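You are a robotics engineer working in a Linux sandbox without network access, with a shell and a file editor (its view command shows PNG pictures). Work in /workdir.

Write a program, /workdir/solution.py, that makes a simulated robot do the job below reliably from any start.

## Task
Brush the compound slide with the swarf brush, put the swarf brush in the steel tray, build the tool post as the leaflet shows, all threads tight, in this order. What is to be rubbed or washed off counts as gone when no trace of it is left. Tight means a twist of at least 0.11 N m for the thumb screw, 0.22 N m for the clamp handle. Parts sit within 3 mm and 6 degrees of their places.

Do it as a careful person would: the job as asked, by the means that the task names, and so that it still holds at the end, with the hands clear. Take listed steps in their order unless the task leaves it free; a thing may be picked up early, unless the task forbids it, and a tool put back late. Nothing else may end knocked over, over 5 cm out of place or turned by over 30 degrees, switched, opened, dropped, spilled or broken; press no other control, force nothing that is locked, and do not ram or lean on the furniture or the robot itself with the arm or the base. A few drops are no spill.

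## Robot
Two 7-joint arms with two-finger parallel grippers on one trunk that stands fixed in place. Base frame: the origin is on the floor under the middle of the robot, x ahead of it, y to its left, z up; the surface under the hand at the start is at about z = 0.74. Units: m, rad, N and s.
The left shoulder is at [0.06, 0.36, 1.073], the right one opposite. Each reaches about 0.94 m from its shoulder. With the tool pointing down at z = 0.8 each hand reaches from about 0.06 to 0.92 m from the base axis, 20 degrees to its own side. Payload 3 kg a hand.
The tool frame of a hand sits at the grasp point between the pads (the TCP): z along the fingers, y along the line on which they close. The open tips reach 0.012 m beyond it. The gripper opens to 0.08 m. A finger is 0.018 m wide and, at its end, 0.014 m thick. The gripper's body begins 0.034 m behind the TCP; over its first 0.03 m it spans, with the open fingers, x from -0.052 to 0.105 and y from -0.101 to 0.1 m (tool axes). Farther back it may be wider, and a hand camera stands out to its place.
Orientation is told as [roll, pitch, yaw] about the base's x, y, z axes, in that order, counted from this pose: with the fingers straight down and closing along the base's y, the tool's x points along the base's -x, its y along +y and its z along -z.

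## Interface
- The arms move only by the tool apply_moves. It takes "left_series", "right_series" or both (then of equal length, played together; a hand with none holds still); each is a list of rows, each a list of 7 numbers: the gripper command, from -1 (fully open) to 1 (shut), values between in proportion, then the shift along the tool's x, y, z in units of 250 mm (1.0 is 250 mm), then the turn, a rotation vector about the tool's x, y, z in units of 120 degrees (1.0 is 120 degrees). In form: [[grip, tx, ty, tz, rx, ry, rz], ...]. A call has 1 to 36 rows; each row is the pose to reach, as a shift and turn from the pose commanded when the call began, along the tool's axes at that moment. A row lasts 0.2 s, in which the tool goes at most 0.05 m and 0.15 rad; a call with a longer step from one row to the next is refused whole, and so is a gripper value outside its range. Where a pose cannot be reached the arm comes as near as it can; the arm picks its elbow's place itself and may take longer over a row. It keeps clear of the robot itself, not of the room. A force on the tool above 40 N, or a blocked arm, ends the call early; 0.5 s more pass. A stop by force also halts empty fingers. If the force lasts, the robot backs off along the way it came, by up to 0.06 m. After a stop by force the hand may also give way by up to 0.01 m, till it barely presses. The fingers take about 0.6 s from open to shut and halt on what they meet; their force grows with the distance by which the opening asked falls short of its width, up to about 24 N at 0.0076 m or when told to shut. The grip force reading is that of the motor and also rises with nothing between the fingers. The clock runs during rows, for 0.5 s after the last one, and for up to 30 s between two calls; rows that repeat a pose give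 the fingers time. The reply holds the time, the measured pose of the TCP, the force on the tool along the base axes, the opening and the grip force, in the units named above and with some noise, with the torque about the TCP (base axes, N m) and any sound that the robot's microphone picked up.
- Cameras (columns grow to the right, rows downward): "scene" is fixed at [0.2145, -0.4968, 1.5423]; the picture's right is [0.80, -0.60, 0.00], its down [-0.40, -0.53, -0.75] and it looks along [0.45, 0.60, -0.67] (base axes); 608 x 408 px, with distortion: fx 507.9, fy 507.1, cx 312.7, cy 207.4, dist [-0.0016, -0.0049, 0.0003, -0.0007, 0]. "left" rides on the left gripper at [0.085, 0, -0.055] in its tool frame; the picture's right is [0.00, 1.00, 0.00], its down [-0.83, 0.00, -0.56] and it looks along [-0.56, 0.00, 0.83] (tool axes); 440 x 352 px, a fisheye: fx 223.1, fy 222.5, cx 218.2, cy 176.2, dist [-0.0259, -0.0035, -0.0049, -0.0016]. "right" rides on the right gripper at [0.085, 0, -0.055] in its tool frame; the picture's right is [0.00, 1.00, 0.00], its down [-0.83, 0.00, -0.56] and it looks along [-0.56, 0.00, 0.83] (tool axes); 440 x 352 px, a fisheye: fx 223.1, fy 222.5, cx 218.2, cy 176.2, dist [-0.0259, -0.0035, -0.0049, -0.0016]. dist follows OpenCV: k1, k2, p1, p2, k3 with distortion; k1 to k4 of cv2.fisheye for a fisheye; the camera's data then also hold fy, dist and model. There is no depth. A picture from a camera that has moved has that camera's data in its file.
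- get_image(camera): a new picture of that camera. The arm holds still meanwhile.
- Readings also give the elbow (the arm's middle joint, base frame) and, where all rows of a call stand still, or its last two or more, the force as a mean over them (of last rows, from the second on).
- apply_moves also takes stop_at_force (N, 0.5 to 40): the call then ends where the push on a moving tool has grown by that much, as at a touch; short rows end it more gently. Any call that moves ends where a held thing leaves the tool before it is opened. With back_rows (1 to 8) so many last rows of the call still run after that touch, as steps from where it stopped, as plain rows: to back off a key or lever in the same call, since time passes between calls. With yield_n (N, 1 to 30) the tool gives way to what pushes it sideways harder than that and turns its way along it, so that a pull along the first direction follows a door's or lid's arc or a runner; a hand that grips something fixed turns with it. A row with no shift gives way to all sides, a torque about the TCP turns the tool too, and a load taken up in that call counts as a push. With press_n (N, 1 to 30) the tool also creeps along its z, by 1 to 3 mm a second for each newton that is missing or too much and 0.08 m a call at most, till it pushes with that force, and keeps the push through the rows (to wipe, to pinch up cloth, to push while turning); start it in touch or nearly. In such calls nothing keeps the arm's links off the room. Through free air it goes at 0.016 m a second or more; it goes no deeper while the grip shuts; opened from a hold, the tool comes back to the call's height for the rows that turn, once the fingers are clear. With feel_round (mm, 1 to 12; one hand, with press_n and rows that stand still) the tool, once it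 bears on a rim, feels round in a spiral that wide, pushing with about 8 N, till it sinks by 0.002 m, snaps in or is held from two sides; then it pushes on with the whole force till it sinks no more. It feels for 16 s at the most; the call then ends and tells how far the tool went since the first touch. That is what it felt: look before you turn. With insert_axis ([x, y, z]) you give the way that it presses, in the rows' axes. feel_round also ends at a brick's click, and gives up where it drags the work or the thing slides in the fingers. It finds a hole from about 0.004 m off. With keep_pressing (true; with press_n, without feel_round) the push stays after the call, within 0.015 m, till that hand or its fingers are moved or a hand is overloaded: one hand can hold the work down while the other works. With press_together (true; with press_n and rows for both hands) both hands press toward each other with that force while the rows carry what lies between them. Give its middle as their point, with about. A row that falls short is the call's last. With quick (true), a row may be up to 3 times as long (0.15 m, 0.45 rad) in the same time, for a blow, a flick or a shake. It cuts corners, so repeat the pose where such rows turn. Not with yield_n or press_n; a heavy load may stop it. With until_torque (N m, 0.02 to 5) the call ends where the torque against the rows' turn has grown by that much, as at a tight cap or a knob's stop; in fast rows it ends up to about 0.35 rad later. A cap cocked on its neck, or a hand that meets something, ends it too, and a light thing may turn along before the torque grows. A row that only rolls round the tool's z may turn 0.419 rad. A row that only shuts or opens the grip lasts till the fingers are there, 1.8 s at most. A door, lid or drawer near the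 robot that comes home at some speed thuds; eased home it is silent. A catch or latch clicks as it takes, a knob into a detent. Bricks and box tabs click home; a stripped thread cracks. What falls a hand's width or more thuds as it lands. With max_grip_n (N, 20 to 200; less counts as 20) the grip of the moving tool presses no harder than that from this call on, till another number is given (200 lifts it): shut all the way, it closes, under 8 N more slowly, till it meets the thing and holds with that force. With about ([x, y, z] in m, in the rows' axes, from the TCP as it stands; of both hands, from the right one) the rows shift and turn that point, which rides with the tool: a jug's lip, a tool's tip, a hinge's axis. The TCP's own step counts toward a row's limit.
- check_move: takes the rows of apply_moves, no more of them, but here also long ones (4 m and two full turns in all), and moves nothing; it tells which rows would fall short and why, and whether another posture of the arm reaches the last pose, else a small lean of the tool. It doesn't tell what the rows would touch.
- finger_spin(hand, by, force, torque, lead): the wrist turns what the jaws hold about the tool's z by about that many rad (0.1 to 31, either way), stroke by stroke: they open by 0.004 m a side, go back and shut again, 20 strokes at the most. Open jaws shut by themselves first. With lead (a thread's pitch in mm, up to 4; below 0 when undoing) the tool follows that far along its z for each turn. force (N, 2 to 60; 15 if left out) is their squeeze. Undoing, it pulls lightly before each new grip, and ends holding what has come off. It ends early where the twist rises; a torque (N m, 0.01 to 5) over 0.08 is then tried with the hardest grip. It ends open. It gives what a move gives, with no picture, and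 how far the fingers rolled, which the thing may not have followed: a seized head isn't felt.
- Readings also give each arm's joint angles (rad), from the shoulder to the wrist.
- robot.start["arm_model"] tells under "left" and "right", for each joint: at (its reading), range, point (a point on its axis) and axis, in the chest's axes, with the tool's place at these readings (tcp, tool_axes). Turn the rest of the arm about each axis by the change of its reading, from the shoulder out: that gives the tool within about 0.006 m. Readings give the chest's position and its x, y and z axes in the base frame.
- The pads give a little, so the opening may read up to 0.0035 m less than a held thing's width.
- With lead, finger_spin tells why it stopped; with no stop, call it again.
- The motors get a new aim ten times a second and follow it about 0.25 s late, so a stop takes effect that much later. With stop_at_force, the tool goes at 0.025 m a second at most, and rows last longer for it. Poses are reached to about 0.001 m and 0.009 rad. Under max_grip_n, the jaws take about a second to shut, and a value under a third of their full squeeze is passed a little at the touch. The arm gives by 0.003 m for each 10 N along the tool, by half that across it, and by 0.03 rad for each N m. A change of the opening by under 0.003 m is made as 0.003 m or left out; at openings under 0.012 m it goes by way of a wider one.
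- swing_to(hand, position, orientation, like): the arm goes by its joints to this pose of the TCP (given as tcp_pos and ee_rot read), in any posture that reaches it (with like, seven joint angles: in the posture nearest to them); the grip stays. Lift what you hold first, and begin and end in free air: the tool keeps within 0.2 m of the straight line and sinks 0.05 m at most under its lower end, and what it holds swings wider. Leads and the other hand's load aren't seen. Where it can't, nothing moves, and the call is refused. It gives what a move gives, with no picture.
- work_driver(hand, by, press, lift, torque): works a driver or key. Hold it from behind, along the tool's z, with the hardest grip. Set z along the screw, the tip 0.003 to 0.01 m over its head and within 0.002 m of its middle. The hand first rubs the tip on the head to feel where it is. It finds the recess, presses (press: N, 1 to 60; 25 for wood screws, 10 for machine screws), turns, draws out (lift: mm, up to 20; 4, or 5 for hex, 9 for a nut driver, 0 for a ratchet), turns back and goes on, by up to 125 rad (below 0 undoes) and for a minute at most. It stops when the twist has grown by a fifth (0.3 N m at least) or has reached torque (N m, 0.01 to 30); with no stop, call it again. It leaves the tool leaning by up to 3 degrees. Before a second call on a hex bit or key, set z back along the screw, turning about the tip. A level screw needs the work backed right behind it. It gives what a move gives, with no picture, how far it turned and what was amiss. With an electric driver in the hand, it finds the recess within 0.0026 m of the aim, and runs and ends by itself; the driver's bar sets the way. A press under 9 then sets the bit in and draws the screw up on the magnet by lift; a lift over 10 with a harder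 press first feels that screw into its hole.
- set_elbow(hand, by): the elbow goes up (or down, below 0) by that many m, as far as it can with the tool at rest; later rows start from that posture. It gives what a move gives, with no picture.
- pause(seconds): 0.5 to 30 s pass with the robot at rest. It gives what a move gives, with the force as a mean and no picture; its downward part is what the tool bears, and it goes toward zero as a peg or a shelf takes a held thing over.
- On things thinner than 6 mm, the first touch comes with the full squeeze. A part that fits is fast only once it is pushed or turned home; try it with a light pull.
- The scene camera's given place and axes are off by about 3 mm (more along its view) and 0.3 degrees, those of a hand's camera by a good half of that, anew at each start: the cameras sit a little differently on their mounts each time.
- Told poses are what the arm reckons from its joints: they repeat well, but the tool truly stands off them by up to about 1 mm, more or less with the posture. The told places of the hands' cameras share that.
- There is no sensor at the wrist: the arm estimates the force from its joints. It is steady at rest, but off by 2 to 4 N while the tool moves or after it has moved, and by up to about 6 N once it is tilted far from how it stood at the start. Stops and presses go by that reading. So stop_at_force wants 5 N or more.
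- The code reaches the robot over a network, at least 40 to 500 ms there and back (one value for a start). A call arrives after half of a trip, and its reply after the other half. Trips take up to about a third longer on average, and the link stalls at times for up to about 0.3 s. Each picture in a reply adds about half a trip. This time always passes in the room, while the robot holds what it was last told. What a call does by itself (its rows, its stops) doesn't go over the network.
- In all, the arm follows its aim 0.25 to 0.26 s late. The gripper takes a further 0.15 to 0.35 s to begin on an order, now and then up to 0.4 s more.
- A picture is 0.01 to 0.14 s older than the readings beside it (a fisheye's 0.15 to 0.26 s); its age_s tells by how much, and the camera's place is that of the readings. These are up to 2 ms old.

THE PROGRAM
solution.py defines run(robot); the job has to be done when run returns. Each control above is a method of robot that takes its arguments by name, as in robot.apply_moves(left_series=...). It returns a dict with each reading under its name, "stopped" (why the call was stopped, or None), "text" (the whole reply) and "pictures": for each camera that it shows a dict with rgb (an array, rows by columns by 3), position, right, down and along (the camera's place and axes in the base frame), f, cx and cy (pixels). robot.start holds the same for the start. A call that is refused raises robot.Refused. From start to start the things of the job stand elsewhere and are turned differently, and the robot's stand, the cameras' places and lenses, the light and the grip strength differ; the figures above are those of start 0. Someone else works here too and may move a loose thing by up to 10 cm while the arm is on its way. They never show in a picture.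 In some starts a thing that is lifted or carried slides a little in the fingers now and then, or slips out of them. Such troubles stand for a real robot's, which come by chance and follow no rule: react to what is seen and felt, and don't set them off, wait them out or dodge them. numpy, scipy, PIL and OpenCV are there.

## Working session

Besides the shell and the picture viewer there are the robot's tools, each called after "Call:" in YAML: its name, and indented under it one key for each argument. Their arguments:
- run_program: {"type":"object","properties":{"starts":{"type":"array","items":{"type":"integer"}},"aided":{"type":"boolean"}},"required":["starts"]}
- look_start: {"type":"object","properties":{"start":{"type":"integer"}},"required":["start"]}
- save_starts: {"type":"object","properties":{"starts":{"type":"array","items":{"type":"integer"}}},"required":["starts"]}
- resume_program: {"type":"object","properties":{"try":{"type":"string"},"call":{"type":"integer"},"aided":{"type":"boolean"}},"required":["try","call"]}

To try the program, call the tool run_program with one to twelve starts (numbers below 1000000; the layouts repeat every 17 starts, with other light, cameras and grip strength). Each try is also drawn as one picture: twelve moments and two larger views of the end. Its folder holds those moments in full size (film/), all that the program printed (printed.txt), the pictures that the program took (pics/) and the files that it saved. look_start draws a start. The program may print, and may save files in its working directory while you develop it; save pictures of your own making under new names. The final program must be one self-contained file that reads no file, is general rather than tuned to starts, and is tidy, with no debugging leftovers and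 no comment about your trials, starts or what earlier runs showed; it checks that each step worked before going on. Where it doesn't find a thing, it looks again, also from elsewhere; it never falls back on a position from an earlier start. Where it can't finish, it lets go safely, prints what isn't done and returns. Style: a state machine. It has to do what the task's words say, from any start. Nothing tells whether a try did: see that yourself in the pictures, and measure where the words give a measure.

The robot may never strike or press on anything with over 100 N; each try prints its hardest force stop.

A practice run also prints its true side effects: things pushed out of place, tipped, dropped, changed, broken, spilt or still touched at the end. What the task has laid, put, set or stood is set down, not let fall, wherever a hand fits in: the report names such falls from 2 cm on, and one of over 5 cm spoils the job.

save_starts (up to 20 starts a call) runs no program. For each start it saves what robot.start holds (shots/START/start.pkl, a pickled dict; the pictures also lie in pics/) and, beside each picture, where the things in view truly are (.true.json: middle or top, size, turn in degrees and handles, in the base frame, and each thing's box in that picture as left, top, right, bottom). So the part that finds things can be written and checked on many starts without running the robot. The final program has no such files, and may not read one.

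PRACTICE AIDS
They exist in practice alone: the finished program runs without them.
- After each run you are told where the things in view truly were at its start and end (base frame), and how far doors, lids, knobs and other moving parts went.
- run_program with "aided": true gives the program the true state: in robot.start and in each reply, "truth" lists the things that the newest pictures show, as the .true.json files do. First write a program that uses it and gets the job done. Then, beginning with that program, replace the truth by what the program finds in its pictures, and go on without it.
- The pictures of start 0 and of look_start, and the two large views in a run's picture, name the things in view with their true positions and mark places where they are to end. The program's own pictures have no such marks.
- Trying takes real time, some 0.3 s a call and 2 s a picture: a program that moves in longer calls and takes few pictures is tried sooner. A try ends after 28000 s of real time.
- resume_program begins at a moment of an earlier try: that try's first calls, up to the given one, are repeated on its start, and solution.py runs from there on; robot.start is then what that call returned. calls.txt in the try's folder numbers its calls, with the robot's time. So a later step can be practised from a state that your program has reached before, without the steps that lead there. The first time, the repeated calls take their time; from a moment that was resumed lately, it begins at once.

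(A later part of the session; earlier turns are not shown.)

```bash
cd /workdir && cat src/g* src/i*
```

```text
# ---------------------------------------------------------------- the arms

TOUCH = 6.5


def pose_of(position, axes):
    pose = shift(*np.array(position) * 1000)
    pose[:3, :3] = Rotation.from_matrix(np.transpose(axes)).as_matrix()
    return pose


class Chain:
    """An arm's joints, to tell beforehand what it reaches and where its wrist will be."""

    def __init__(self, model, chest):
        self.at, (self.low, self.high) = np.array(model['at']), np.array(model['range']).T
        self.points = apply(chest, np.array(model['point']) * 1000)
        self.axes = unit(np.array(model['axis'])) @ chest[:3, :3].T
        self.tool = chest @ pose_of(model['tcp'], model['tool_axes'])

    def forward(self, joints):
        """For each row of joint angles: the tool's pose, and the points and axes of the joints."""
        turned, moved, points, axes = np.tile(np.eye(3), (len(joints), 1, 1)), 0, [], []
        for point, axis, angle in zip(self.points, self.axes, (joints - self.at).T[:, :, None, None]):
            points.append(turned @ point + moved)
            axes.append(turned @ axis)
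            cross = np.cross(np.eye(3), axis)
            turned = turned @ (np.eye(3) + np.sin(angle) * cross + (1 - np.cos(angle)) * (cross @ cross))
            moved = points[-1] - turned @ point
        poses = np.tile(np.eye(4), (len(joints), 1, 1))
        poses[:, :3, :3], poses[:, :3, 3] = turned, moved
        return poses @ self.tool, np.stack(points, 1), np.stack(axes, 1)

    def solve(self, poses):
        """Joint angles with the elbow up for each pose, and their strain: 0 at ease, infinite out of reach."""
        def bearing(vectors):
            return np.arctan2(vectors[..., 1], vectors[..., 0])

        joints = np.tile(self.at * (1, 0, 0, 0, 0, 0, 1) + (0, 0.8, 0, 1.3, 0, 1.0, 0), (len(poses), 1))
        swing = bearing(poses[:, :3, 3] - self.points[0]) - bearing(self.tool[:3, 3] - self.points[0])
        roll = bearing(poses[:, :2, 0] + poses[:, 1::-1, 1] * (-1, 1)) - bearing(self.tool[:3, 0])
        joints[:, 0] += swing * self.axes[0, 2]
        joints[:, 6] += (roll - swing) * self.axes[6, 2]
        for elbow_play in [0] * 6 + [0.4] * 8:
            reached, points, axes = self.forward(joints)
            turning = np.cross(reached[:, :3, :3], poses[:, :3, :3], axis=1).sum(2) / 2
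            error, play = np.c_[(poses - reached)[:, :3, 3] / 300, turning], np.array([1, 1, elbow_play, 1, 1, 1, 1])
            slopes = np.dstack([np.cross(axes, reached[:, None, :3, 3] - points) / 300, axes]) * play[:, None]
            stiffness = slopes @ np.swapaxes(slopes, 1, 2) + 3e-4 * np.eye(7)
            step = np.linalg.solve(stiffness, slopes @ error[..., None])[..., 0] * play
            joints += step / np.maximum(np.abs(step).max(1, keepdims=True) / 0.5, 1)
            joints[:, 3] = np.maximum(joints[:, 3], 0.58)
        middle = (self.low[6] + self.high[6]) / 2
        joints[:, 6] = (joints[:, 6] - middle + np.pi) % (2 * np.pi) + middle - np.pi
        room = np.minimum(joints - self.low, self.high - joints).min(1)
        strain = np.maximum(0.6 - room, 0) * 1.5 + np.maximum(0.95 - joints[:, 3], 0) * 5
        return joints, np.where((norm(error) < 0.002) & (room > 0.15), strain, np.inf)

    def wrist_points(self, joints):
        """Points round the underside of the wrist and the forearm."""
        _, points, axes = self.forward(joints)
        elbow, wrist, flange = points[:, 3], points[:, 4], points[:, 6]
        behind = flange + axes[:, 6] * dot(wrist - flange, axes[:, 6])[:, None]
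        middles = np.stack([behind, wrist, 0.75 * wrist + 0.25 * elbow, (wrist + elbow) / 2], 1)
        shell = np.vstack([-UP] + [circle(1, 0.55) * np.sin(slope) - UP * np.cos(slope) for slope in (0.6, 1.1)])
        return (middles[:, :, None] + 62 * shell).reshape(len(joints), -1, 3)


def between(start, end, stride):
    """Poses after start up to end, at most a stride and a slight turn apart."""
    step = step_between(start, end)
    count = int(max(norm(step[:3]) / stride, norm(step[3:]) / 0.12)) + 1
    return [nudged(start, step * (i + 1) / count) for i in range(count)]


class Arm:
    """One arm with its readings, its camera and the thing that it holds."""

    def __init__(self, robot, side):
        self.robot, self.side, start = robot, side, robot.start
        self.chain = Chain(start['arm_model'][side], pose_of(start['chest position'], start['chest axes']))
        self.lens = Lens(start['pictures'][side])
        self.offset, self.pads = np.eye(4), np.zeros(3)
        self.load = self.grasped = self.hold = self.width = self.square = self.aim = None
        self.read(start)
        self.asked = min(self.opening, WIDE_OPEN)
        self.mount = inv(self.told) @ self.view(start['pictures'][side]).told

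    def read(self, reply):
        position, angles, self.joints, self.force, self.torque, opening = (
            np.array(reply[f'{self.side}_{name}'])
            for name in ('tcp_pos', 'ee_rot', 'joint angles', 'force', 'wrist_torque', 'opening'))
        self.told = pose_of(position, (Rotation.from_euler('xyz', angles).as_matrix() * (-1, 1, -1)).T)
        self.opening, self.stopped, self.text = float(opening) * 1000, reply['stopped'], reply['text']
        if self.aim is None or self.stopped or 'is now the measured' in self.text or 'out of reach' in self.text:
            self.aim = self.told
        if self.load:
            self.load.pose = self.pose @ self.hold

    @property
    def pose(self):
        """Where the fingers truly are."""
        return self.told @ self.offset

    def view(self, picture=None):
        picture = picture or self.robot.get_image(camera=self.side)['pictures'][self.side]
        return View(picture, self.lens, Thing(hand_kind(self.opening), self.pose))

    def play(self, poses, openings=(), **options):
        """Go through the poses and any openings, one to a row; tell whether nothing stopped the arm.

        Rows count from the commanded pose, which is reckoned along and drawn toward the readings in free moves.
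        """
        poses, openings = list(poses), iter(openings)
        while poses:
            rows, start = [], self.aim
            while poses and len(rows) < 36:
                step = step_between(np.eye(4), inv(start) @ poses[0] @ inv(self.offset))
                if rows and norm(step[3:]) > 2.9:
                    break
                self.asked = next(openings, self.asked)
                rows.append([1 - 2 * self.asked / WIDE_OPEN, *step[:3] / 250, *step[3:] / np.radians(120)])
                self.aim = poses.pop(0) @ inv(self.offset)
            try:
                self.read(self.robot.apply_moves(**{f'{self.side}_series': np.array(rows).tolist()}, **options))
            except self.robot.Refused as refusal:
                self.aim = start
                raise Setback(f'a move was refused: {refusal}') from refusal
            if self.stopped or poses and 'out of reach' in self.text:
                return False
        if not options:
            lag = step_between(self.aim, self.told)
            trace('   lag', lag) if norm(lag[:3]) > 2.5 else None
            self.aim = nudged(self.aim, lag * np.repeat([1 - 1.2 / max(norm(lag[:3]), 1.7), 0.3], 3))
        return True

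    def short_of(self, pose):
        return norm((self.pose - pose)[:3, 3])

    def follow(self, poses, slack=4, openings=()):
        """Go through the poses, and make sure of ending within the slack of the last."""
        free = self.play(poses, openings)
        if free and slack < self.short_of(poses[-1]) < 20:
            free = self.play(self.path(poses[-1:]))
        if not free or self.short_of(poses[-1]) > slack:
            raise Setback(f'the {self.side} arm was held up: {self.stopped or "it fell short"}')

    def path(self, corners, stride=35):
        """The poses that go straight from corner to corner and come to rest."""
        poses = [self.pose]
        for corner in corners:
            poses += between(poses[-1], corner, stride) + [corner]
        return poses[1:] + poses[-1:]

    def move(self, *corners, stride=35, slack=4):
        self.follow(self.path(corners, stride), slack)

    def feel(self, goal, stride, force=TOUCH):
        """Go slowly toward the goal, but stop at a touch; tell whether there was none."""
        return self.play(self.path([goal], stride), stop_at_force=force)

    def rest(self, rows=3, **options):
        self.play([self.aim @ self.offset] * rows, **options)

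    def set_opening(self, opening):
        self.asked = float(np.clip(opening, 0, WIDE_OPEN))
        self.rest(2)

    def holds(self, width):
        """Whether the shut fingers stand as they do on a thing of this width, which dents the pads a little."""
        return width - 3.5 < self.opening < width + 0.3

    def points(self):
        """Points all round the hand and its load, in the tool frame."""
        points = [BODY_POINTS, finger_points(min(self.opening, self.asked), max(self.opening, self.asked))]
        if self.load:
            points.append(apply(self.hold, self.load.kind.skin[0][thinned(len(self.load.kind.skin[0]), 200)]))
        return np.vstack(points)

    def clear_heights(self, poses, terrain):
        """The height for each pose from which on hand and load pass well over everything."""
        points = apply(poses, self.points())
        return poses[..., 2, 3] + (terrain.height(points, 12) - points[..., 2]).max(-1) + 14

    def raised(self, pose, terrain, least=0):
        """The pose raised by the least given, and further if it takes that to be clear of everything."""
        return shift(z=max(self.clear_heights(pose, terrain) - pose[2, 3], least)) @ pose

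    def vantage(self, points, terrain):
        """A pose, tilted as the hand is now, from which its camera sees the points well past fingers and load."""
        middle, eye = points.mean(0), self.mount[:3, 3]
        aim = point_in(self.pose @ self.mount, 150 * UP)
        places = spread_over(range(-120, 121, 20), range(-120, 121, 20), 0, range(-90, 91, 45))
        poses = shift(*middle) @ places @ shift(*-aim) @ self.pose
        poses[:, 2, 3] = np.maximum(poses[:, 2, 3], self.clear_heights(poses, terrain))
        rays = apply(inv(poses), points) - eye
        pixels = self.lens.project(rays @ self.mount[:3, :3])
        shown = sample(self.lens.usable.astype(np.float32), pixels + 0.1 * (pixels - self.lens.centre)) > 0.99
        for shape in hand_kind(self.opening).shapes + Thing(self.load.kind, self.hold).shapes():
            near, far = replace(shape, half=shape.half + 4).span(eye, unit(rays))
            shown &= (near > far) | (far < 0)
        back = point_in(poses, eye)[:, None] - points
        for way in (10, 20, 30, 45, 60):
            passing = points + way * unit(back)
            shown &= terrain.height(passing) < passing[..., 2]
        merit = shown.mean(1) ** 6 * (150 / norm(rays) * np.sqrt(np.clip(unit(back)[..., 2], 0, 0.8))).mean(1)
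        return poses[np.argmax(merit - 0.1 * self.chain.solve(poses)[1])]

    def mind_elbow(self, terrain):
        """Bring the elbow back up, high above the bench, if it has wandered far aside."""
        pose = shift(z=70) @ self.raised(self.pose, terrain)
        told = pose @ inv(self.offset)
        (joints,), (strain,) = self.chain.solve(told[None])
        if abs(joints[2] - self.joints[2]) < 0.6 or np.isinf(strain):
            return
        self.move(pose, slack=40)
        angles = Rotation.from_matrix(told[:3, :3] * (-1, 1, -1)).as_euler('xyz')
        trace('elbow', self.joints, joints)
        with suppress(self.robot.Refused):
            self.read(self.robot.swing_to(hand=self.side, position=(told[:3, 3] / 1000).tolist(),
                                          orientation=angles.tolist(), like=joints.tolist()))
            self.aim = self.told
            trace('swung', self.joints, self.short_of(pose))

    def travel(self, goal, terrain, slack=4):
        """Up, over and down to the goal, turning the way round that the joints allow."""
        self.mind_elbow(terrain)
        (joints,), _ = self.chain.solve(goal[None])
        shares = np.linspace(0, 1, 61)[:, None]
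        path = self.chain.forward(self.joints + shares * (joints - self.joints))[0]
        path[:, :3, 3] = self.pose[:3, 3] + shares * (goal - self.pose)[:3, 3]
        path[0], path[-1] = self.pose, goal
        path[:, 2, 3] = np.maximum(path[:, 2, 3], self.clear_heights(path, terrain).max())
        steps = np.array([step_between(*pair) for pair in zip(path, path[1:])])
        rows = np.r_[0, np.maximum(norm(steps[:, :3]) / 40, norm(steps[:, 3:]) / 0.13).cumsum()]
        marks = np.interp(np.linspace(0, rows[-1], int(rows[-1]) + 2)[1:], rows, np.arange(61)).clip(0, 59.999)
        over = [nudged(path[int(mark)], steps[int(mark)] * (mark % 1)) for mark in marks]
        up, down = between(self.pose, path[0], 25), between(path[-1], goal, 30)
        self.follow(up + up[-1:] + over + over[-1:] + down + [goal] * 2, slack)


# ---------------------------------------------------------------- what is known of the bench

TIERS = ([TRAY, SLIDE, BRUSH, RED_TOOL, BLUE_TOOL], [TURRET], [HANDLE], [SLEEVE, WASHER, COLLAR, PIN] + [SCREW] * 4)
SWARF = np.array([-63.0, 0, 0])
BRUSH_TIP, BRUSH_SLOPE, BRUSH_DIP, DIPS = (98, 0, -6), 30, 13, (0, 0, 3, 6, 9, 9)
STROKES = [(lane, way) for lane, way in zip((0, 0, -9, -9, 9, 9, 0, 0), (25, -25) * 4)]


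@dataclass(eq=False)
class Seat:
    """Where a part belongs, in the frame of the thing that carries it, and how it gets there.

    A threaded part stops short of its seat, and takes about so many turns to reach the twist (N m) that it needs.
    Clamps is the kind of part that can no longer be shifted once this one is on.
    """
    kind: Kind
    carrier: Kind
    pose: np.ndarray
    catches: tuple = ()
    aside: float = 0.0
    short: float = 0.0
    turns: float = 0.0
    twist: float = 0.0
    clamps: Kind = None


SEATS = [
    Seat(PIN, SLIDE, shift(*PIN_HOLE, -2), (12.5,)),
    Seat(SLEEVE, SLIDE, shift(z=20.5), (70.5,)),
    Seat(TURRET, SLIDE, shift(z=21), (70.5, 41, 8.5)),
    Seat(RED_TOOL, TURRET, shift(-22.5, 0, -4) @ turn('z', 90), aside=-18),
    Seat(BLUE_TOOL, TURRET, shift(22.5, 0, -4) @ turn('z', -90), aside=18),
    *(Seat(SCREW, TURRET, shift(*at, 37.7), (14,), short=5, turns=4, twist=0.11, clamps=tool)
      for at, tool in zip(SCREW_HOLES, (BLUE_TOOL, RED_TOOL, None, None))),
    Seat(WASHER, SLIDE, shift(z=44), (25.5,), short=3, clamps=TURRET),
    Seat(COLLAR, SLIDE, shift(z=53), (24.5,)),
    Seat(HANDLE, SLIDE, shift(z=78), (3.6,), short=7.4, turns=4, twist=0.22),
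]


class Bench:
    """The board, the leaflet and the loose things; fitted holds the parts that sit in their seats."""

    def __init__(self, board, leaflet):
        self.board, self.leaflet = board, leaflet
        self.things, self.fitted = [], {}

    def the(self, kind):
        thing = next((thing for thing in self.things if thing.kind is kind), None)
        if thing is None:
            raise Setback(f'the {kind.name} is not found')
        return thing

    def spare(self, kind):
        return [thing for thing in self.things if thing.kind is kind and thing not in self.fitted.values()]

    def scene(self, *without):
        fixed = [self.board, Thing(TABLE, self.board.pose), self.leaflet]
        return fixed + [thing for thing in self.things if thing not in without]

    def terrain(self, *without):
        return Terrain(self.board.place, self.scene(*without))

    def seat_pose(self, seat):
        return self.the(seat.carrier).pose @ seat.pose

    def in_tray(self, brush):
        points = apply(inv(self.the(TRAY).pose) @ brush.pose, BRUSH.skin[0])
        return np.all(np.abs(points) < (136, 37, 26))

    def group(self, carrier):
        """A thing with all the parts that are fitted to it."""
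        parts = [part for seat, part in self.fitted.items() if seat.carrier is carrier.kind]
        return [carrier] + [thing for part in parts for thing in self.group(part)]

    def whole(self, carrier):
        """A thing and the parts that are fitted to it, as one."""
        group = self.group(carrier)
        if len(group) == 1:
            return Thing(carrier.kind, carrier.pose)
        shapes = [shape.moved(inv(carrier.pose)) for thing in group for shape in thing.shapes()]
        return Thing(Kind(carrier.kind.name, shapes, 4), carrier.pose)

    def move(self, carrier, pose):
        change = pose @ inv(carrier.pose)
        for thing in self.group(carrier):
            thing.pose = change @ thing.pose

    def goal(self, seat):
        """The place for a part to be let down to, which for a threaded one is where the thread begins."""
        turns = SPINS if seat.twist else symmetries(seat.kind)
        poses = shift(z=seat.short) @ seat.pose @ turns
        return Place(self.the(seat.carrier), poses, seat.catches, aside=(seat.aside, 0, 0),
                     keyed=seat.kind is TURRET, threaded=seat.kind is HANDLE)

    def sweep(self, terrain):
        """The place of the brush in the middle of the swarf, in each heading that keeps its strokes off all else."""
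        slide, corners = self.the(SLIDE), tuple((x, y, -DIPS[-1]) for x, y in STROKES[2:6])
        poses = shift(*SWARF - BRUSH_DIP * UP) @ SPINS @ turn('y', BRUSH_SLOPE) @ inv(shift(*BRUSH_TIP))
        points = np.concatenate([apply(slide.pose @ shift(*corner) @ poses, BRUSH.skin[0]) for corner in corners], 1)
        clear = room_for(points + DIPS[-1] * UP, terrain, [7], [-BRUSH_DIP - 2]) > 0
        return Place(slide, poses[clear & (np.abs(poses[:, 0, 0]) < 0.3)], reaches=corners, then=self.tray_place())

    def tray_place(self):
        return Place(self.the(TRAY), shift(z=11) @ SPINS[::12])

    def stands(self, thing):
        """The free holes and pegs for a thing."""
        others = [other.place for other in self.things if other is not thing]
        catches = {SCREW: (15,), PIN: (7.5,), WASHER: (), HANDLE: (8,)}.get(thing.kind, (8,))
        return [Place(self.board, stand @ (SPINS if thing.kind is HANDLE else symmetries(thing.kind)), catches)
                for stand in STANDS.get(thing.kind, [])
                if all(norm(point_in(self.board.pose, stand[:3, 3]) - other) > 24 for other in others)]

    def bare_spots(self, terrain):
        """The barest spot on either half of the board, in the board's frame."""
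        spots = np.dstack([*np.mgrid[-140:141:4.0, -360:361:4.0], np.zeros((71, 181))])
        bare = np.abs(terrain.height(apply(self.board.pose, spots), 2) - self.board.place[2]) < 1
        room = 4 * ndimage.distance_transform_edt(np.pad(bare, 1))[1:-1, 1:-1]
        merit = np.minimum(room, 55) - 0.15 * np.maximum(spots[..., 0], 0) - 0.03 * np.abs(spots[..., 1])
        return [spots[half][merit[half].argmax()] for half in (spots[..., 1] > 0, spots[..., 1] < 0)]

    def clearings(self, kind, terrain):
        """Places for a thing to rest on the bare spots."""
        places = []
        for spot, rest in itertools.product(self.bare_spots(terrain), kind.rests or LYING):
            rolls = SPINS[:1] if rest in (0, 180, *LYING) else SPINS[::12]
            poses = np.concatenate(SPINS[:, None] @ tilted(rest) @ rolls)
            lowest = apply(poses[0], kind.creases[:, 0])[:, 2].min()
            poses = shift(*spot - lowest * UP) @ poses
            poses = poses[room_for(apply(self.board.pose @ poses, kind.skin[0]), terrain, [7], [-1.5]) > 0]
            if len(poses) and rest != 180:
                places.append(Place(self.board, poses, bare=True))
        return places

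    def stops(self, thing, terrain):
        return self.stands(thing) + self.clearings(thing.kind, terrain)
```

```bash
cd /workdir && cat src/h* src/j*
```

```text
# ---------------------------------------------------------------- choosing grasps and ways

@dataclass
class Pinch:
    """Two opposite faces to hold a thing by, along the y of this pose; half is their size along x and z."""
    pose: np.ndarray
    width: float
    half: tuple
    cost: float = 0.0


TOOL_PINCHES = [Pinch(shift(x), 12, (7, 6)) for x in (-44, 0, 43)]
PINCHES = {
    BRUSH: [Pinch(shift(-28), 17.8, (12, 4.5)), Pinch(shift(-56), 17.8, (6, 4.5), 2), Pinch(shift(-84), 20, (6, 4.5), 3),
            Pinch(shift(30), 38, (10, 6.5), 4)],
    PIN: [Pinch(shift(), 8, (0, 10)), Pinch(turn('x', 90), 21, (3, 3), 3)],
    SLEEVE: [Pinch(shift(), 20, (0, 20)), Pinch(turn('x', 90), 42, (9, 9), 3)],
    TURRET: [Pinch(shift(z=14), 58, (28, 7))],
    RED_TOOL: TOOL_PINCHES,
    BLUE_TOOL: TOOL_PINCHES,
    SCREW: [Pinch(shift(), 18, (0, 5.5)), Pinch(shift(z=-19), 7.5, (0, 12), 3),
            Pinch(shift(z=-15) @ turn('y', -80.2) @ turn('z', 90), 44, (3, 3), 4)],
    WASHER: [Pinch(shift(), 26, (1, 2))],
    COLLAR: [Pinch(shift(), 24, (0, 7)), Pinch(turn('x', 90), 14, (9, 9), 3)],
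    HANDLE: [Pinch(turn('z', angle), 28, (0, 17), abs(angle) / 150) for angle in (0, 35, -35, 65, -65, 78, -78, 90)]
    + [Pinch(turn('x', 90), 36, (10, 10), 3)],
}
SLANTS = (5, 12, 20, 30, 37, 45, 52, 60, 75, 90, 105, 120, 135, 150, 165)
DEPTHS = (0, 3, 5.5, 7.5, 9, 10.5, 12, 13.5, 15, 16.5)
SPINS = np.array([turn('z', -angle) for angle in range(0, 360, 15)])


@dataclass
class Grasps:
    """Poses of the hand in a thing's frame, the widths that it meets there, and how poor each hold is."""
    poses: np.ndarray
    widths: np.ndarray
    costs: np.ndarray


def pinch_grasps(kind, pinch, awkward):
    along = pinch.pose[2, 2] > 0.5
    slants = [0] + [side * slant for slant in SLANTS for side in (-1, 1) if slant <= 90 or kind is SCREW and along]
    rolls = (0,) if kind.repeat <= 180 and along else (0, 180)
    aims = np.array([turn('y', 180 - slant) @ turn('z', roll) for slant in slants for roll in rolls])
    anchors = np.array([shift(z=z) for z in ticks(pinch.half[1], 9)])
    asides, depths = ((-6, -3, 0, 3, 6), DEPTHS) if awkward else ((0,), DEPTHS[:7])
    offsets = np.array([shift(aside, 0, -depth) for aside in asides for depth in depths])
    poses = (anchors[:, None, None] @ aims[:, None] @ offsets).reshape(-1, 4, 4)
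    patch = np.array([(x, 0, z) for x in ticks(pinch.half[0], 1.5) for z in ticks(pinch.half[1], 0.5)])
    on_pad = apply(inv(poses), patch)[..., ::2] - PAD_MIDDLE
    touching = (np.abs(on_pad) < PAD_HALF - 0.8).all(2)[..., None]
    middle = (on_pad * touching).sum(1) / (touching.sum(1) + 1e-9)
    extent = np.sqrt(12 * ((on_pad - middle[:, None]) ** 2 * touching).sum((1, 2)) / (touching.sum((1, 2)) + 1e-9))
    costs = pinch.cost + 3 * np.maximum(1 - extent / 10, 0) + 0.5 * (norm(middle) / 8) ** 2
    least = 1.9 if kind is WASHER else 2.9
    poses, costs = pinch.pose @ poses[extent > least], costs[extent > least]
    points = apply(inv(poses), kind.skin[0][thinned(len(kind.skin[0]), 300)])
    points = np.concatenate([points, points + 14 * UP], 1)
    clear = np.min([shape.distance(points).min(1) for shape in hand_kind(pinch.width + 5).shapes], 0) > 1
    return poses[clear], np.full(clear.sum(), float(pinch.width)), costs[clear]


@cache
def grasps_of(kind, awkward=False):
    """The usual holds on a kind of thing, or a choice that also has those with just an edge of the pads."""
    columns = [np.concatenate(parts) for parts in zip(*(pinch_grasps(kind, pinch, awkward) for pinch in PINCHES[kind]))]
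    kept = np.sort(np.random.default_rng(0).permutation(len(columns[0]))[:5000])
    return Grasps(*(column[kept] for column in columns))


def symmetries(kind):
    """The turns that leave a thing as it is."""
    spins = SPINS[::int(kind.repeat // 15) or 1]
    return np.concatenate([spins, spins @ turn('x', 180)]) if kind in REVERSIBLE else spins


def alike(kind, poses):
    """For each pair of poses: whether a thing lies the same way in both."""
    axes = poses[:, :3, 2] if kind.repeat == 0 else poses[:, :3, :3].reshape(-1, 9)
    return norm(axes[:, None] - axes) < 0.01


@dataclass(eq=False)
class Place:
    """Poses in another thing's frame, all as good as each other, where a thing is or may go.

    The hand has to fit in at the shifts in reaches as well. The thing comes down shifted aside, and may catch at
    the heights in catches; where it is keyed, it takes a turn to get past the last of them. Where it is threaded,
    the hand should be able to turn on through the following poses. A bare place takes a thing however it is
    held. Then is where the thing goes next, with the same hold if that can be.
    """
    anchor: Thing
    poses: np.ndarray
    catches: tuple = ()
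    reaches: tuple = ()
    aside: tuple = (0, 0, 0)
    keyed: bool = False
    threaded: bool = False
    bare: bool = False
    then: 'Place' = None


def room_for(points, terrain, margins, gaps):
    """For each set of points: the widest margin within which all tops stay the matching gap below them."""
    room, left = np.zeros(len(points)), np.arange(len(points))
    for margin, gap in zip(margins, gaps):
        left = left[(points[left, :, 2] - terrain.height(points[left], margin)).min(1) > gap]
        room[left] = margin
    return room


def appraise(hands, widths, terrain, arms):
    """For poses of the hand: their cost for each arm, the fingers' room, and the angle of each arm's last joint."""
    tilt, sideways = angle_between(hands[:, :3, 2], -UP), np.degrees(np.arcsin(np.abs(hands[:, 2, 1]).clip(0, 1)))
    cost = np.where((tilt < 68) & (sideways < 32), (tilt / 45) ** 2 + (sideways / 18) ** 2, np.inf)
    room = np.zeros(len(hands))
    for width in np.unique(widths):
        some = np.flatnonzero(np.isfinite(cost) & (widths == width))
        points = apply(hands[some], finger_points(width, width + 5))
        room[some] = room_for(points, terrain, (1, 2, 4, 7), [-0.5] * 4)
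        cost[some] += np.interp(room[some], (1, 2, 4, 7), (2.5, 1, 0.3, 0), left=np.inf)
        cost[some] += np.interp((points[..., 2] - terrain.height(points, 1)).min(1), (0, 1, 3), (1.5, 0.5, 0))
    for some in np.array_split(np.flatnonzero(np.isfinite(cost)), len(hands) // 3000 + 1):
        clear = room_for(apply(hands[some], BODY_POINTS), terrain, (2, 7), (2, 6))
        cost[some] += np.interp(clear, (2, 7), (1.5, 0), left=np.inf)
    some = np.flatnonzero(np.isfinite(cost))
    costs, rolls = np.full((len(arms), len(hands)), np.inf), np.zeros((len(arms), len(hands)))
    for i, arm in enumerate(arms if len(some) else []):
        joints, strain = arm.chain.solve(hands[some])
        clear = room_for(arm.chain.wrist_points(joints), terrain, [12], [5]) > 0
        costs[i, some], rolls[i, some] = np.where(clear, cost[some] + strain, np.inf), joints[:, 6]
    return costs, room, rolls


class Table:
    """The cost of having the hand at a place, by arm, grasp and pose of the place.

    With a skew the hand is turned off by that angle about the vertical, and closing it turns the thing after it.
    """

    def __init__(self, place, grasps, terrain, arms, skew=0):
        self.hands = place.anchor.pose @ place.poses @ grasps.poses[:, None]
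        self.hands[..., :3, :3] = turn('z', skew)[:3, :3] @ self.hands[..., :3, :3]
        shape = self.hands.shape[:2]
        widths, self.costs = np.repeat(grasps.widths + abs(skew) / 2, shape[1]), 0
        for reach in dict.fromkeys((*place.reaches, place.aside, (0, 0, 0))):
            hands = shift(*place.anchor.pose[:3, :3] @ reach) @ self.hands
            costs, room, rolls = appraise(hands.reshape(-1, 4, 4), widths, terrain, arms)
            self.costs = np.maximum(self.costs, costs.reshape(-1, *shape) + abs(skew) / 8)
        self.openings = np.minimum(widths + 4 + room * 1.3, WIDE_OPEN).reshape(shape)
        self.rolls, self.runs = rolls.reshape(-1, *shape), np.zeros(self.costs.shape, int)
        if place.threaded:
            self.weigh_runs()

    def weigh_runs(self):
        """Count how many poses on the hand can turn from each, and favour the long runs."""
        going, worst = np.isfinite(self.costs), self.costs
        for ahead in range(1, 13):
            later, jump = np.roll(self.costs, -ahead, 2), np.roll(self.rolls, -ahead, 2) - np.roll(self.rolls, 1 - ahead, 2)
            going = going & (later < self.costs + 1.6) & (np.abs(jump) < 1)
            self.runs, worst = self.runs + going, np.where(going, np.maximum(worst, later), worst)
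        self.costs = np.where(self.runs > 1, worst + 12 / (self.runs + 1), np.inf)


def cheapest(costs):
    index = np.unravel_index(np.argmin(costs), costs.shape)
    return costs[index], index


@dataclass
class Pick:
    """The arm, the pose and the opening to come with; the thing's pose in the hand and its width afterwards."""
    arm: Arm
    hand: np.ndarray
    opening: float
    hold: np.ndarray
    width: float


@dataclass
class Drop:
    """The place and its pose to put a thing at, and the opening to let go with.

    The hand may be stopped short of it by the lift, and can turn the thing on from there by the run.
    """
    route: 'Route'
    place: Place
    local: np.ndarray
    opening: float
    lift: float
    run: float

    @property
    def pose(self):
        return self.place.anchor.pose @ self.local


class Route:
    """The ways for a thing to its goal, directly or by setting it down at stops and taking it anew."""
    HOP, GOOD_ENOUGH, DEAD_END = 3.0, 4.0, 50.0
    LIFTS = (0, 2, 5, 10, 16)

    def __init__(self, kind, goal, stops, terrain, arms, doubt):
        self.kind, self.goal, self.stops, self.terrain, self.arms = kind, goal, stops, terrain, arms
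        self.doubt = doubt
        self.consider(grasps_of(kind))

    def consider(self, grasps):
        self.grasps, self.flaws = grasps, grasps.costs + self.doubt(len(self.arms), len(grasps.costs))
        self.arrival = self.table(self.goal).costs.min(2)
        if self.goal.then:
            self.arrival += np.minimum(self.table(self.goal.then).costs.min(2), self.HOP)
        vars(self).pop('onward', None)

    def table(self, place):
        return Table(place, self.grasps, self.terrain, self.arms)

    @cached_property
    def onward(self):
        """The least cost to the goal by arm and grasp, and for each stop that of going on from each of its poses."""
        tables = {stop: self.table(stop).costs for stop in self.stops}
        ahead, onward = self.arrival, {}
        for _ in range(3):
            for stop, costs in tables.items():
                leaving = (costs + (self.flaws + ahead)[..., None]).min((0, 1)) + self.HOP + 1.5 * stop.bare
                onward[stop] = np.where(alike(self.kind, stop.poses), leaving, np.inf).min(1)
            ahead = np.min([ahead] + [(costs + onward[stop]).min(2) for stop, costs in tables.items()], 0)
        return ahead, onward

    def pick(self, thing):
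        """The best way to take the thing."""
        offers = []
        for skew in (0, 15, -15, 30, -30) if thing.kind.repeat == 0 else (0,):
            table = Table(Place(thing, symmetries(thing.kind)), self.grasps, self.terrain, self.arms, skew)
            costs = table.costs + self.flaws[..., None]
            for i, arm in enumerate(self.arms):
                costs[i] += 0.1 * np.abs(table.rolls[i] - arm.joints[6])
            cost, index = cheapest(costs + self.arrival[..., None])
            if not cost < costs.min() + self.GOOD_ENOUGH:
                cost, index = cheapest(costs + np.minimum(self.onward[0], self.DEAD_END)[..., None])
            offers.append((cost, index, table))
            if np.isfinite(cost) and costs[index] < self.GOOD_ENOUGH:
                break
        cost, (arm, grasp, variant), table = min(offers, key=lambda offer: offer[0])
        cramped = cost > self.DEAD_END or table.costs[arm, grasp, variant] > self.GOOD_ENOUGH
        if cramped and self.grasps is grasps_of(self.kind):
            self.consider(grasps_of(self.kind, awkward=True))
            return self.pick(thing)
        if np.isinf(cost):
            raise Hemmed(thing, self.goal)
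        trace('pick', thing.kind.name, self.arms[arm].side, 'cost', cost, 'at pick', table.costs[arm, grasp, variant], 'flaw', self.flaws[arm, grasp], 'arrival', self.arrival[arm, grasp], 'tilt', angle_between(table.hands[grasp, variant][:3, 2], -UP), 'grasp', self.grasps.poses[grasp][:3, 3], self.grasps.poses[grasp][:3, 2], self.grasps.widths[grasp], table.openings[grasp, variant])
        return Pick(self.arms[arm], table.hands[grasp, variant], table.openings[grasp, variant],
                    inv(self.grasps.poses[grasp]), self.grasps.widths[grasp])

    def drop(self, arm):
        """Where this arm, with the hold that it has, does best to put the thing."""
        grasp = Grasps(inv(arm.hold)[None], np.array([arm.width]), np.zeros(1))

        def offer(place, onward, lift):
            raised = replace(place, poses=shift(z=lift) @ place.poses)
            table = Table(raised, grasp, self.terrain, [arm])
            cost, index = cheapest(table.costs + onward + lift + 0.1 * np.abs(table.rolls - arm.joints[6]))
            return cost, Drop(self, place, place.poses[index[2]], table.openings[index[1:]], lift, 15 * table.runs[index])

        offers = [offer(self.goal, 0, lift) for lift in self.LIFTS[:2 if self.goal.catches else None] if arm.square]
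        if min((cost for cost, _ in offers), default=np.inf) > self.GOOD_ENOUGH + 2:
            offers += [offer(stop, np.minimum(onward, self.DEAD_END), lift) for stop, onward in self.onward[1].items()
                       for lift in self.LIFTS if arm.square or stop.bare]
        cost, drop = min(offers, key=lambda offer: offer[0], default=(np.inf, None))
        if np.isinf(cost):
            raise Setback(f'no place is found to put the {arm.load.kind.name}')
        trace('drop', 'goal' if drop.place is self.goal else 'stop', cost, drop.pose[:3, 3], 'tilt', angle_between((drop.pose @ inv(arm.hold))[:3, 2], -UP), 'run', drop.run, 'lift', drop.lift)
        return drop


# ---------------------------------------------------------------- keeping the bench up to date from pictures

TOOL_PLAY = (3, 3, 1, 0.01, 0.02, 0.05)
SEAT_PLAY = {RED_TOOL: TOOL_PLAY, BLUE_TOOL: TOOL_PLAY, TURRET: (1, 1, 2, 0.02, 0.02, 0.05)}


def find_bench(views):
    """The board and the leaflet, roughly, from pictures taken high above the table."""
    face = block((-140, 140), (-360, 285), (-15, 0), 'board')
    poses = spread_over(range(600, 900, 14), range(-350, 350, 14), 755, range(-16, 17, 4))
    pose, contrast = best_rectangle(views, (1, 1, -2), face, poses)
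    board = Thing(BOARD, pose)
    outlined = fit({board: LEVEL, **{view.lens: MOUNT for view in views}}, views, [], (10, 6, 3))
    trace('board', board.place, heading(board.pose), contrast, outlined)
    if contrast < 8:
        raise Setback('the board is not found')
    poses = board.pose @ spread_over(range(150, 300, 12), range(-300, 300, 12), -15, range(-20, 21, 4))
    leaflet = Thing(LEAFLET, best_rectangle(views, (0, 0, 1), LEAFLET.shapes[0], poses)[0])
    fit({leaflet: LEVEL * 2}, views, [board], (10, 6, 3))
    return Bench(board, leaflet)


def calibrate(bench, views, arms):
    """Find how the cameras sit on their mounts, from what is known to lie level, and the fingers before them."""
    slack = {thing: LEVEL for thing in [bench.board, bench.leaflet] + bench.spare(SLIDE)}
    fit({**slack, **{arm.lens: MOUNT * 1.5 for arm in arms}}, views, bench.scene(), (5, 3, 2) if bench.things else (8, 5, 3, 2))
    for arm in arms:
        offsets = []
        for view in (view for view in views if view.lens is arm.lens):
            told = view.hand.pose @ inv(arm.offset)
            pads, hand = Thing(PADS, told), view.hand
            view.hand = Thing(Kind('hand', HOUSING), told)
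            fit({pads: pivoting(pads, told, (1, 1.5, 0.7, 0.001, 0.001, 0.001))}, [view], [])
            view.hand = hand
            offsets.append(point_in(inv(told), pads.place))
        arm.pads = np.median(offsets, 0)
        trace('calibration', arm.side, step_between(np.eye(4), arm.lens.pose) * np.repeat([1, 57.3], 3), 'pads', arm.pads, np.std(offsets, 0))


def confirm(bench, thing, views):
    """Fit a thing anew near where it was; tell whether the views still show it there."""
    whole, others = bench.whole(thing), bench.group(thing)
    scene = bench.scene(*others)
    for view in views:
        view.expect(scene)
    if support(whole.kind, whole.pose[None], views)[1][0] < 0.01 * norm(whole.kind.skin[1]).sum():
        return True
    if thing in bench.fitted.values():
        offers = [Thing(whole.kind, whole.pose @ turn('z', angle)) for angle in (0, -4, 4)]
        merits = [fit({offer: LEVEL * (0.12, 0.12, 1, 1, 1, 0.15)}, views, scene) for offer in offers]
        outlined, whole = max(merits), offers[np.argmax(merits)]
    elif thing.kind in (SLIDE, TRAY):
        outlined = fit({whole: LEVEL * (0.3, 0.3, 1, 1, 1, 0.1)}, views, scene)
    else:
        outlined = refine(whole, views, scene, bench.terrain(*others), (8, 5, 3, 2))[0]
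    share = coloured(whole, views)[1]
    trace('confirm', thing.kind.name, outlined, share, step_between(thing.pose, whole.pose) * np.repeat([1, 57.3], 3))
    seen('confirm', views, [whole], scene)
    if outlined + 0.3 * max(share, -0.6) < (0.55 if len(views) > 1 else 0.45) or outlined < 0.35:
        return False
    bench.move(thing, whole.pose)
    return True


def find_things(bench, views, arms):
    """Keep what the views bear out, and search them for all that is missing."""
    for thing in [thing for thing in bench.things if thing not in bench.fitted.values()]:
        if confirm(bench, thing, nearest_views(views, thing.place + 8 * UP, 4)):
            continue
        if len(bench.group(thing)) == 1:
            bench.things.remove(thing)
            continue
        for whole in search([bench.whole(thing).kind], views, bench.scene(*bench.group(thing))):
            bench.move(thing, whole.pose)
    for any_look, tier in [(False, tier) for tier in TIERS] + [(True, sum(TIERS, []))]:
        missing = list((Counter(tier) - Counter(thing.kind for thing in bench.things)).elements())
        if missing:
            bench.things += search(missing, views, bench.scene(), any_look)
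        if SLIDE in missing and not bench.fitted:
            calibrate(bench, views, arms)
    trace('found', len(bench.things), 'missing', [kind.name for kind in Counter(sum(TIERS, [])) - Counter(thing.kind for thing in bench.things)])


def check_hold(bench, arm, view):
    """Find how the load lies between the pads: as it was grasped, unless the view speaks clearly for a slip."""
    load, pads, scene = arm.load, arm.pose @ shift(z=4), bench.scene(arm.load)
    grasped = Thing(load.kind, arm.pose @ arm.grasped)
    view.expect(scene)

    def in_sight(thing):
        return len(find_edges(view, thing, scene + [thing], 2).points)

    def tried(pose, spreads, reaches):
        thing = Thing(load.kind, pose)
        outlined = fit({thing: pivoting(thing, pads, spreads)}, [view], scene, reaches)
        slip = step_between(pads, thing.pose @ inv(grasped.pose) @ pads)
        merit = (outlined - 0.35 + 0.3 * coloured(thing, [view])[1]) * min(in_sight(thing) / (in_sight(grasped) + 1), 1)
        return merit - 0.012 * norm(slip[:3]) - 0.25 * norm(slip[3:]), thing.pose

    slides = [pads @ shift(x, 0, z) @ turn('y', angle) @ inv(pads) @ grasped.pose
              for x in (-10, -5, 0, 5, 10) for z in (-4, 0, 4, 8) for angle in range(-42, 43, 6)]
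    gained, shown = support(load.kind, np.array(slides), [view], 3)
    starts = [grasped.pose, load.pose] + [slides[i] for i in np.argsort(-gained / (shown + shown.mean() + 1e-6))[:3]]
    kept = tried(grasped.pose, (0.3, 0.3, 0.3, 0.005, 0.005, 0.005), (3, 2))
    slid = max((tried(pose, (2, 0.3, 2, 0.01, 0.12, 0.01), (8, 5, 3, 2)) for pose in starts), key=lambda offer: offer[0])
    moved = norm(apply(slid[1] - grasped.pose, load.kind.skin[0])).max()
    load.pose = (slid if slid[0] > kept[0] + 0.15 and moved > 2.7 else kept)[1]
    trace('hold', load.kind.name, 'kept', kept[0], 'slid', slid[0], step_between(np.eye(4), inv(pads) @ slid[1] @ inv(grasped.pose) @ pads)[[0, 2, 4]] * (1, 1, 57.3), 'SLID' if load.pose is slid[1] else '', 'opening', arm.opening)
    seen('hold', [view], [load], scene)
    arm.hold = inv(arm.pose) @ load.pose


def misfit(bench, part, seated, views):
    """Fit a part that should sit at one of these poses; tell how far off it is, where 1 is just allowed."""
    scene, whole = bench.scene(*bench.group(part)), bench.whole(part)
    for view in views:
        view.expect(scene)
    spreads = SEAT_PLAY.get(part.kind, (0.5, 0.5, 2, 0.02, 0.02, 0.05))

    def tried(pose, angle):
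        found = Thing(whole.kind, pose @ turn('z', angle))
        return fit({found: pivoting(found, pose, spreads)}, views, scene, (8, 5, 3, 2)), found, pose

    offers = itertools.starmap(tried, itertools.product(seated, (0, -4, 4) if part.kind in SEAT_PLAY else (0,)))
    outlined, found, pose = max(offers, key=lambda offer: offer[0])
    off = step_between(pose, found.pose)
    trace('seat', part.kind.name, outlined, coloured(found, views)[1], off * np.repeat([1, 57.3], 3))
    seen('seat', views, [found], scene)
    if outlined < 0.35:
        return np.inf
    bench.move(part, nudged(pose, off * (1, 1, 0, 0, 0, 1)))
    return max(norm(off[:3]) / 3, np.degrees(norm(off[3:])) / 6)


def swarf_grain(slide, view):
    """The fine light and dark pattern on the part of the slide where the swarf lies, zero where it is hidden."""
    xs, ys = np.mgrid[-46:46:0.7, -40:40:0.7]
    points = apply(slide.pose, SWARF + np.dstack([xs, ys, 0 * xs]))
    pixels = view.project(points)
    shown = sample(view.depth, pixels) > norm(points - view.eye) - 5
    inside = ndimage.binary_erosion(shown, iterations=4) & (np.abs(xs) < 36) & (np.abs(ys) < 30.5)
    light = np.log(sample(view.rgb, pixels).mean(2) + 10) * inside
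    fine, coarse = (ndimage.gaussian_filter(light, width) / (ndimage.gaussian_filter(1.0 * inside, width) + 1e-6)
                    for width in (0.8, 2.4))
    swarfed(light, (fine - coarse) * inside)
    return (fine - coarse) * inside


def swarf_left(first, now):
    """The share of its first pattern that is left in the worst quarter of the swarf; what is hidden counts as left."""
    both = (first != 0) & (now != 0)
    quarters = [(xs, ys) for xs in (slice(66), slice(66, None)) for ys in (slice(57), slice(57, None))]
    shares = [(first * now)[part].sum() / (first * first * both)[part].sum() if both[part].sum() > 300 else 1.0
              for part in quarters if np.count_nonzero(first[part]) > 600]
    trace('swarf left', np.array(shares), [int(both[part].sum()) for part in quarters])
    return max(shares, default=1.0)
```

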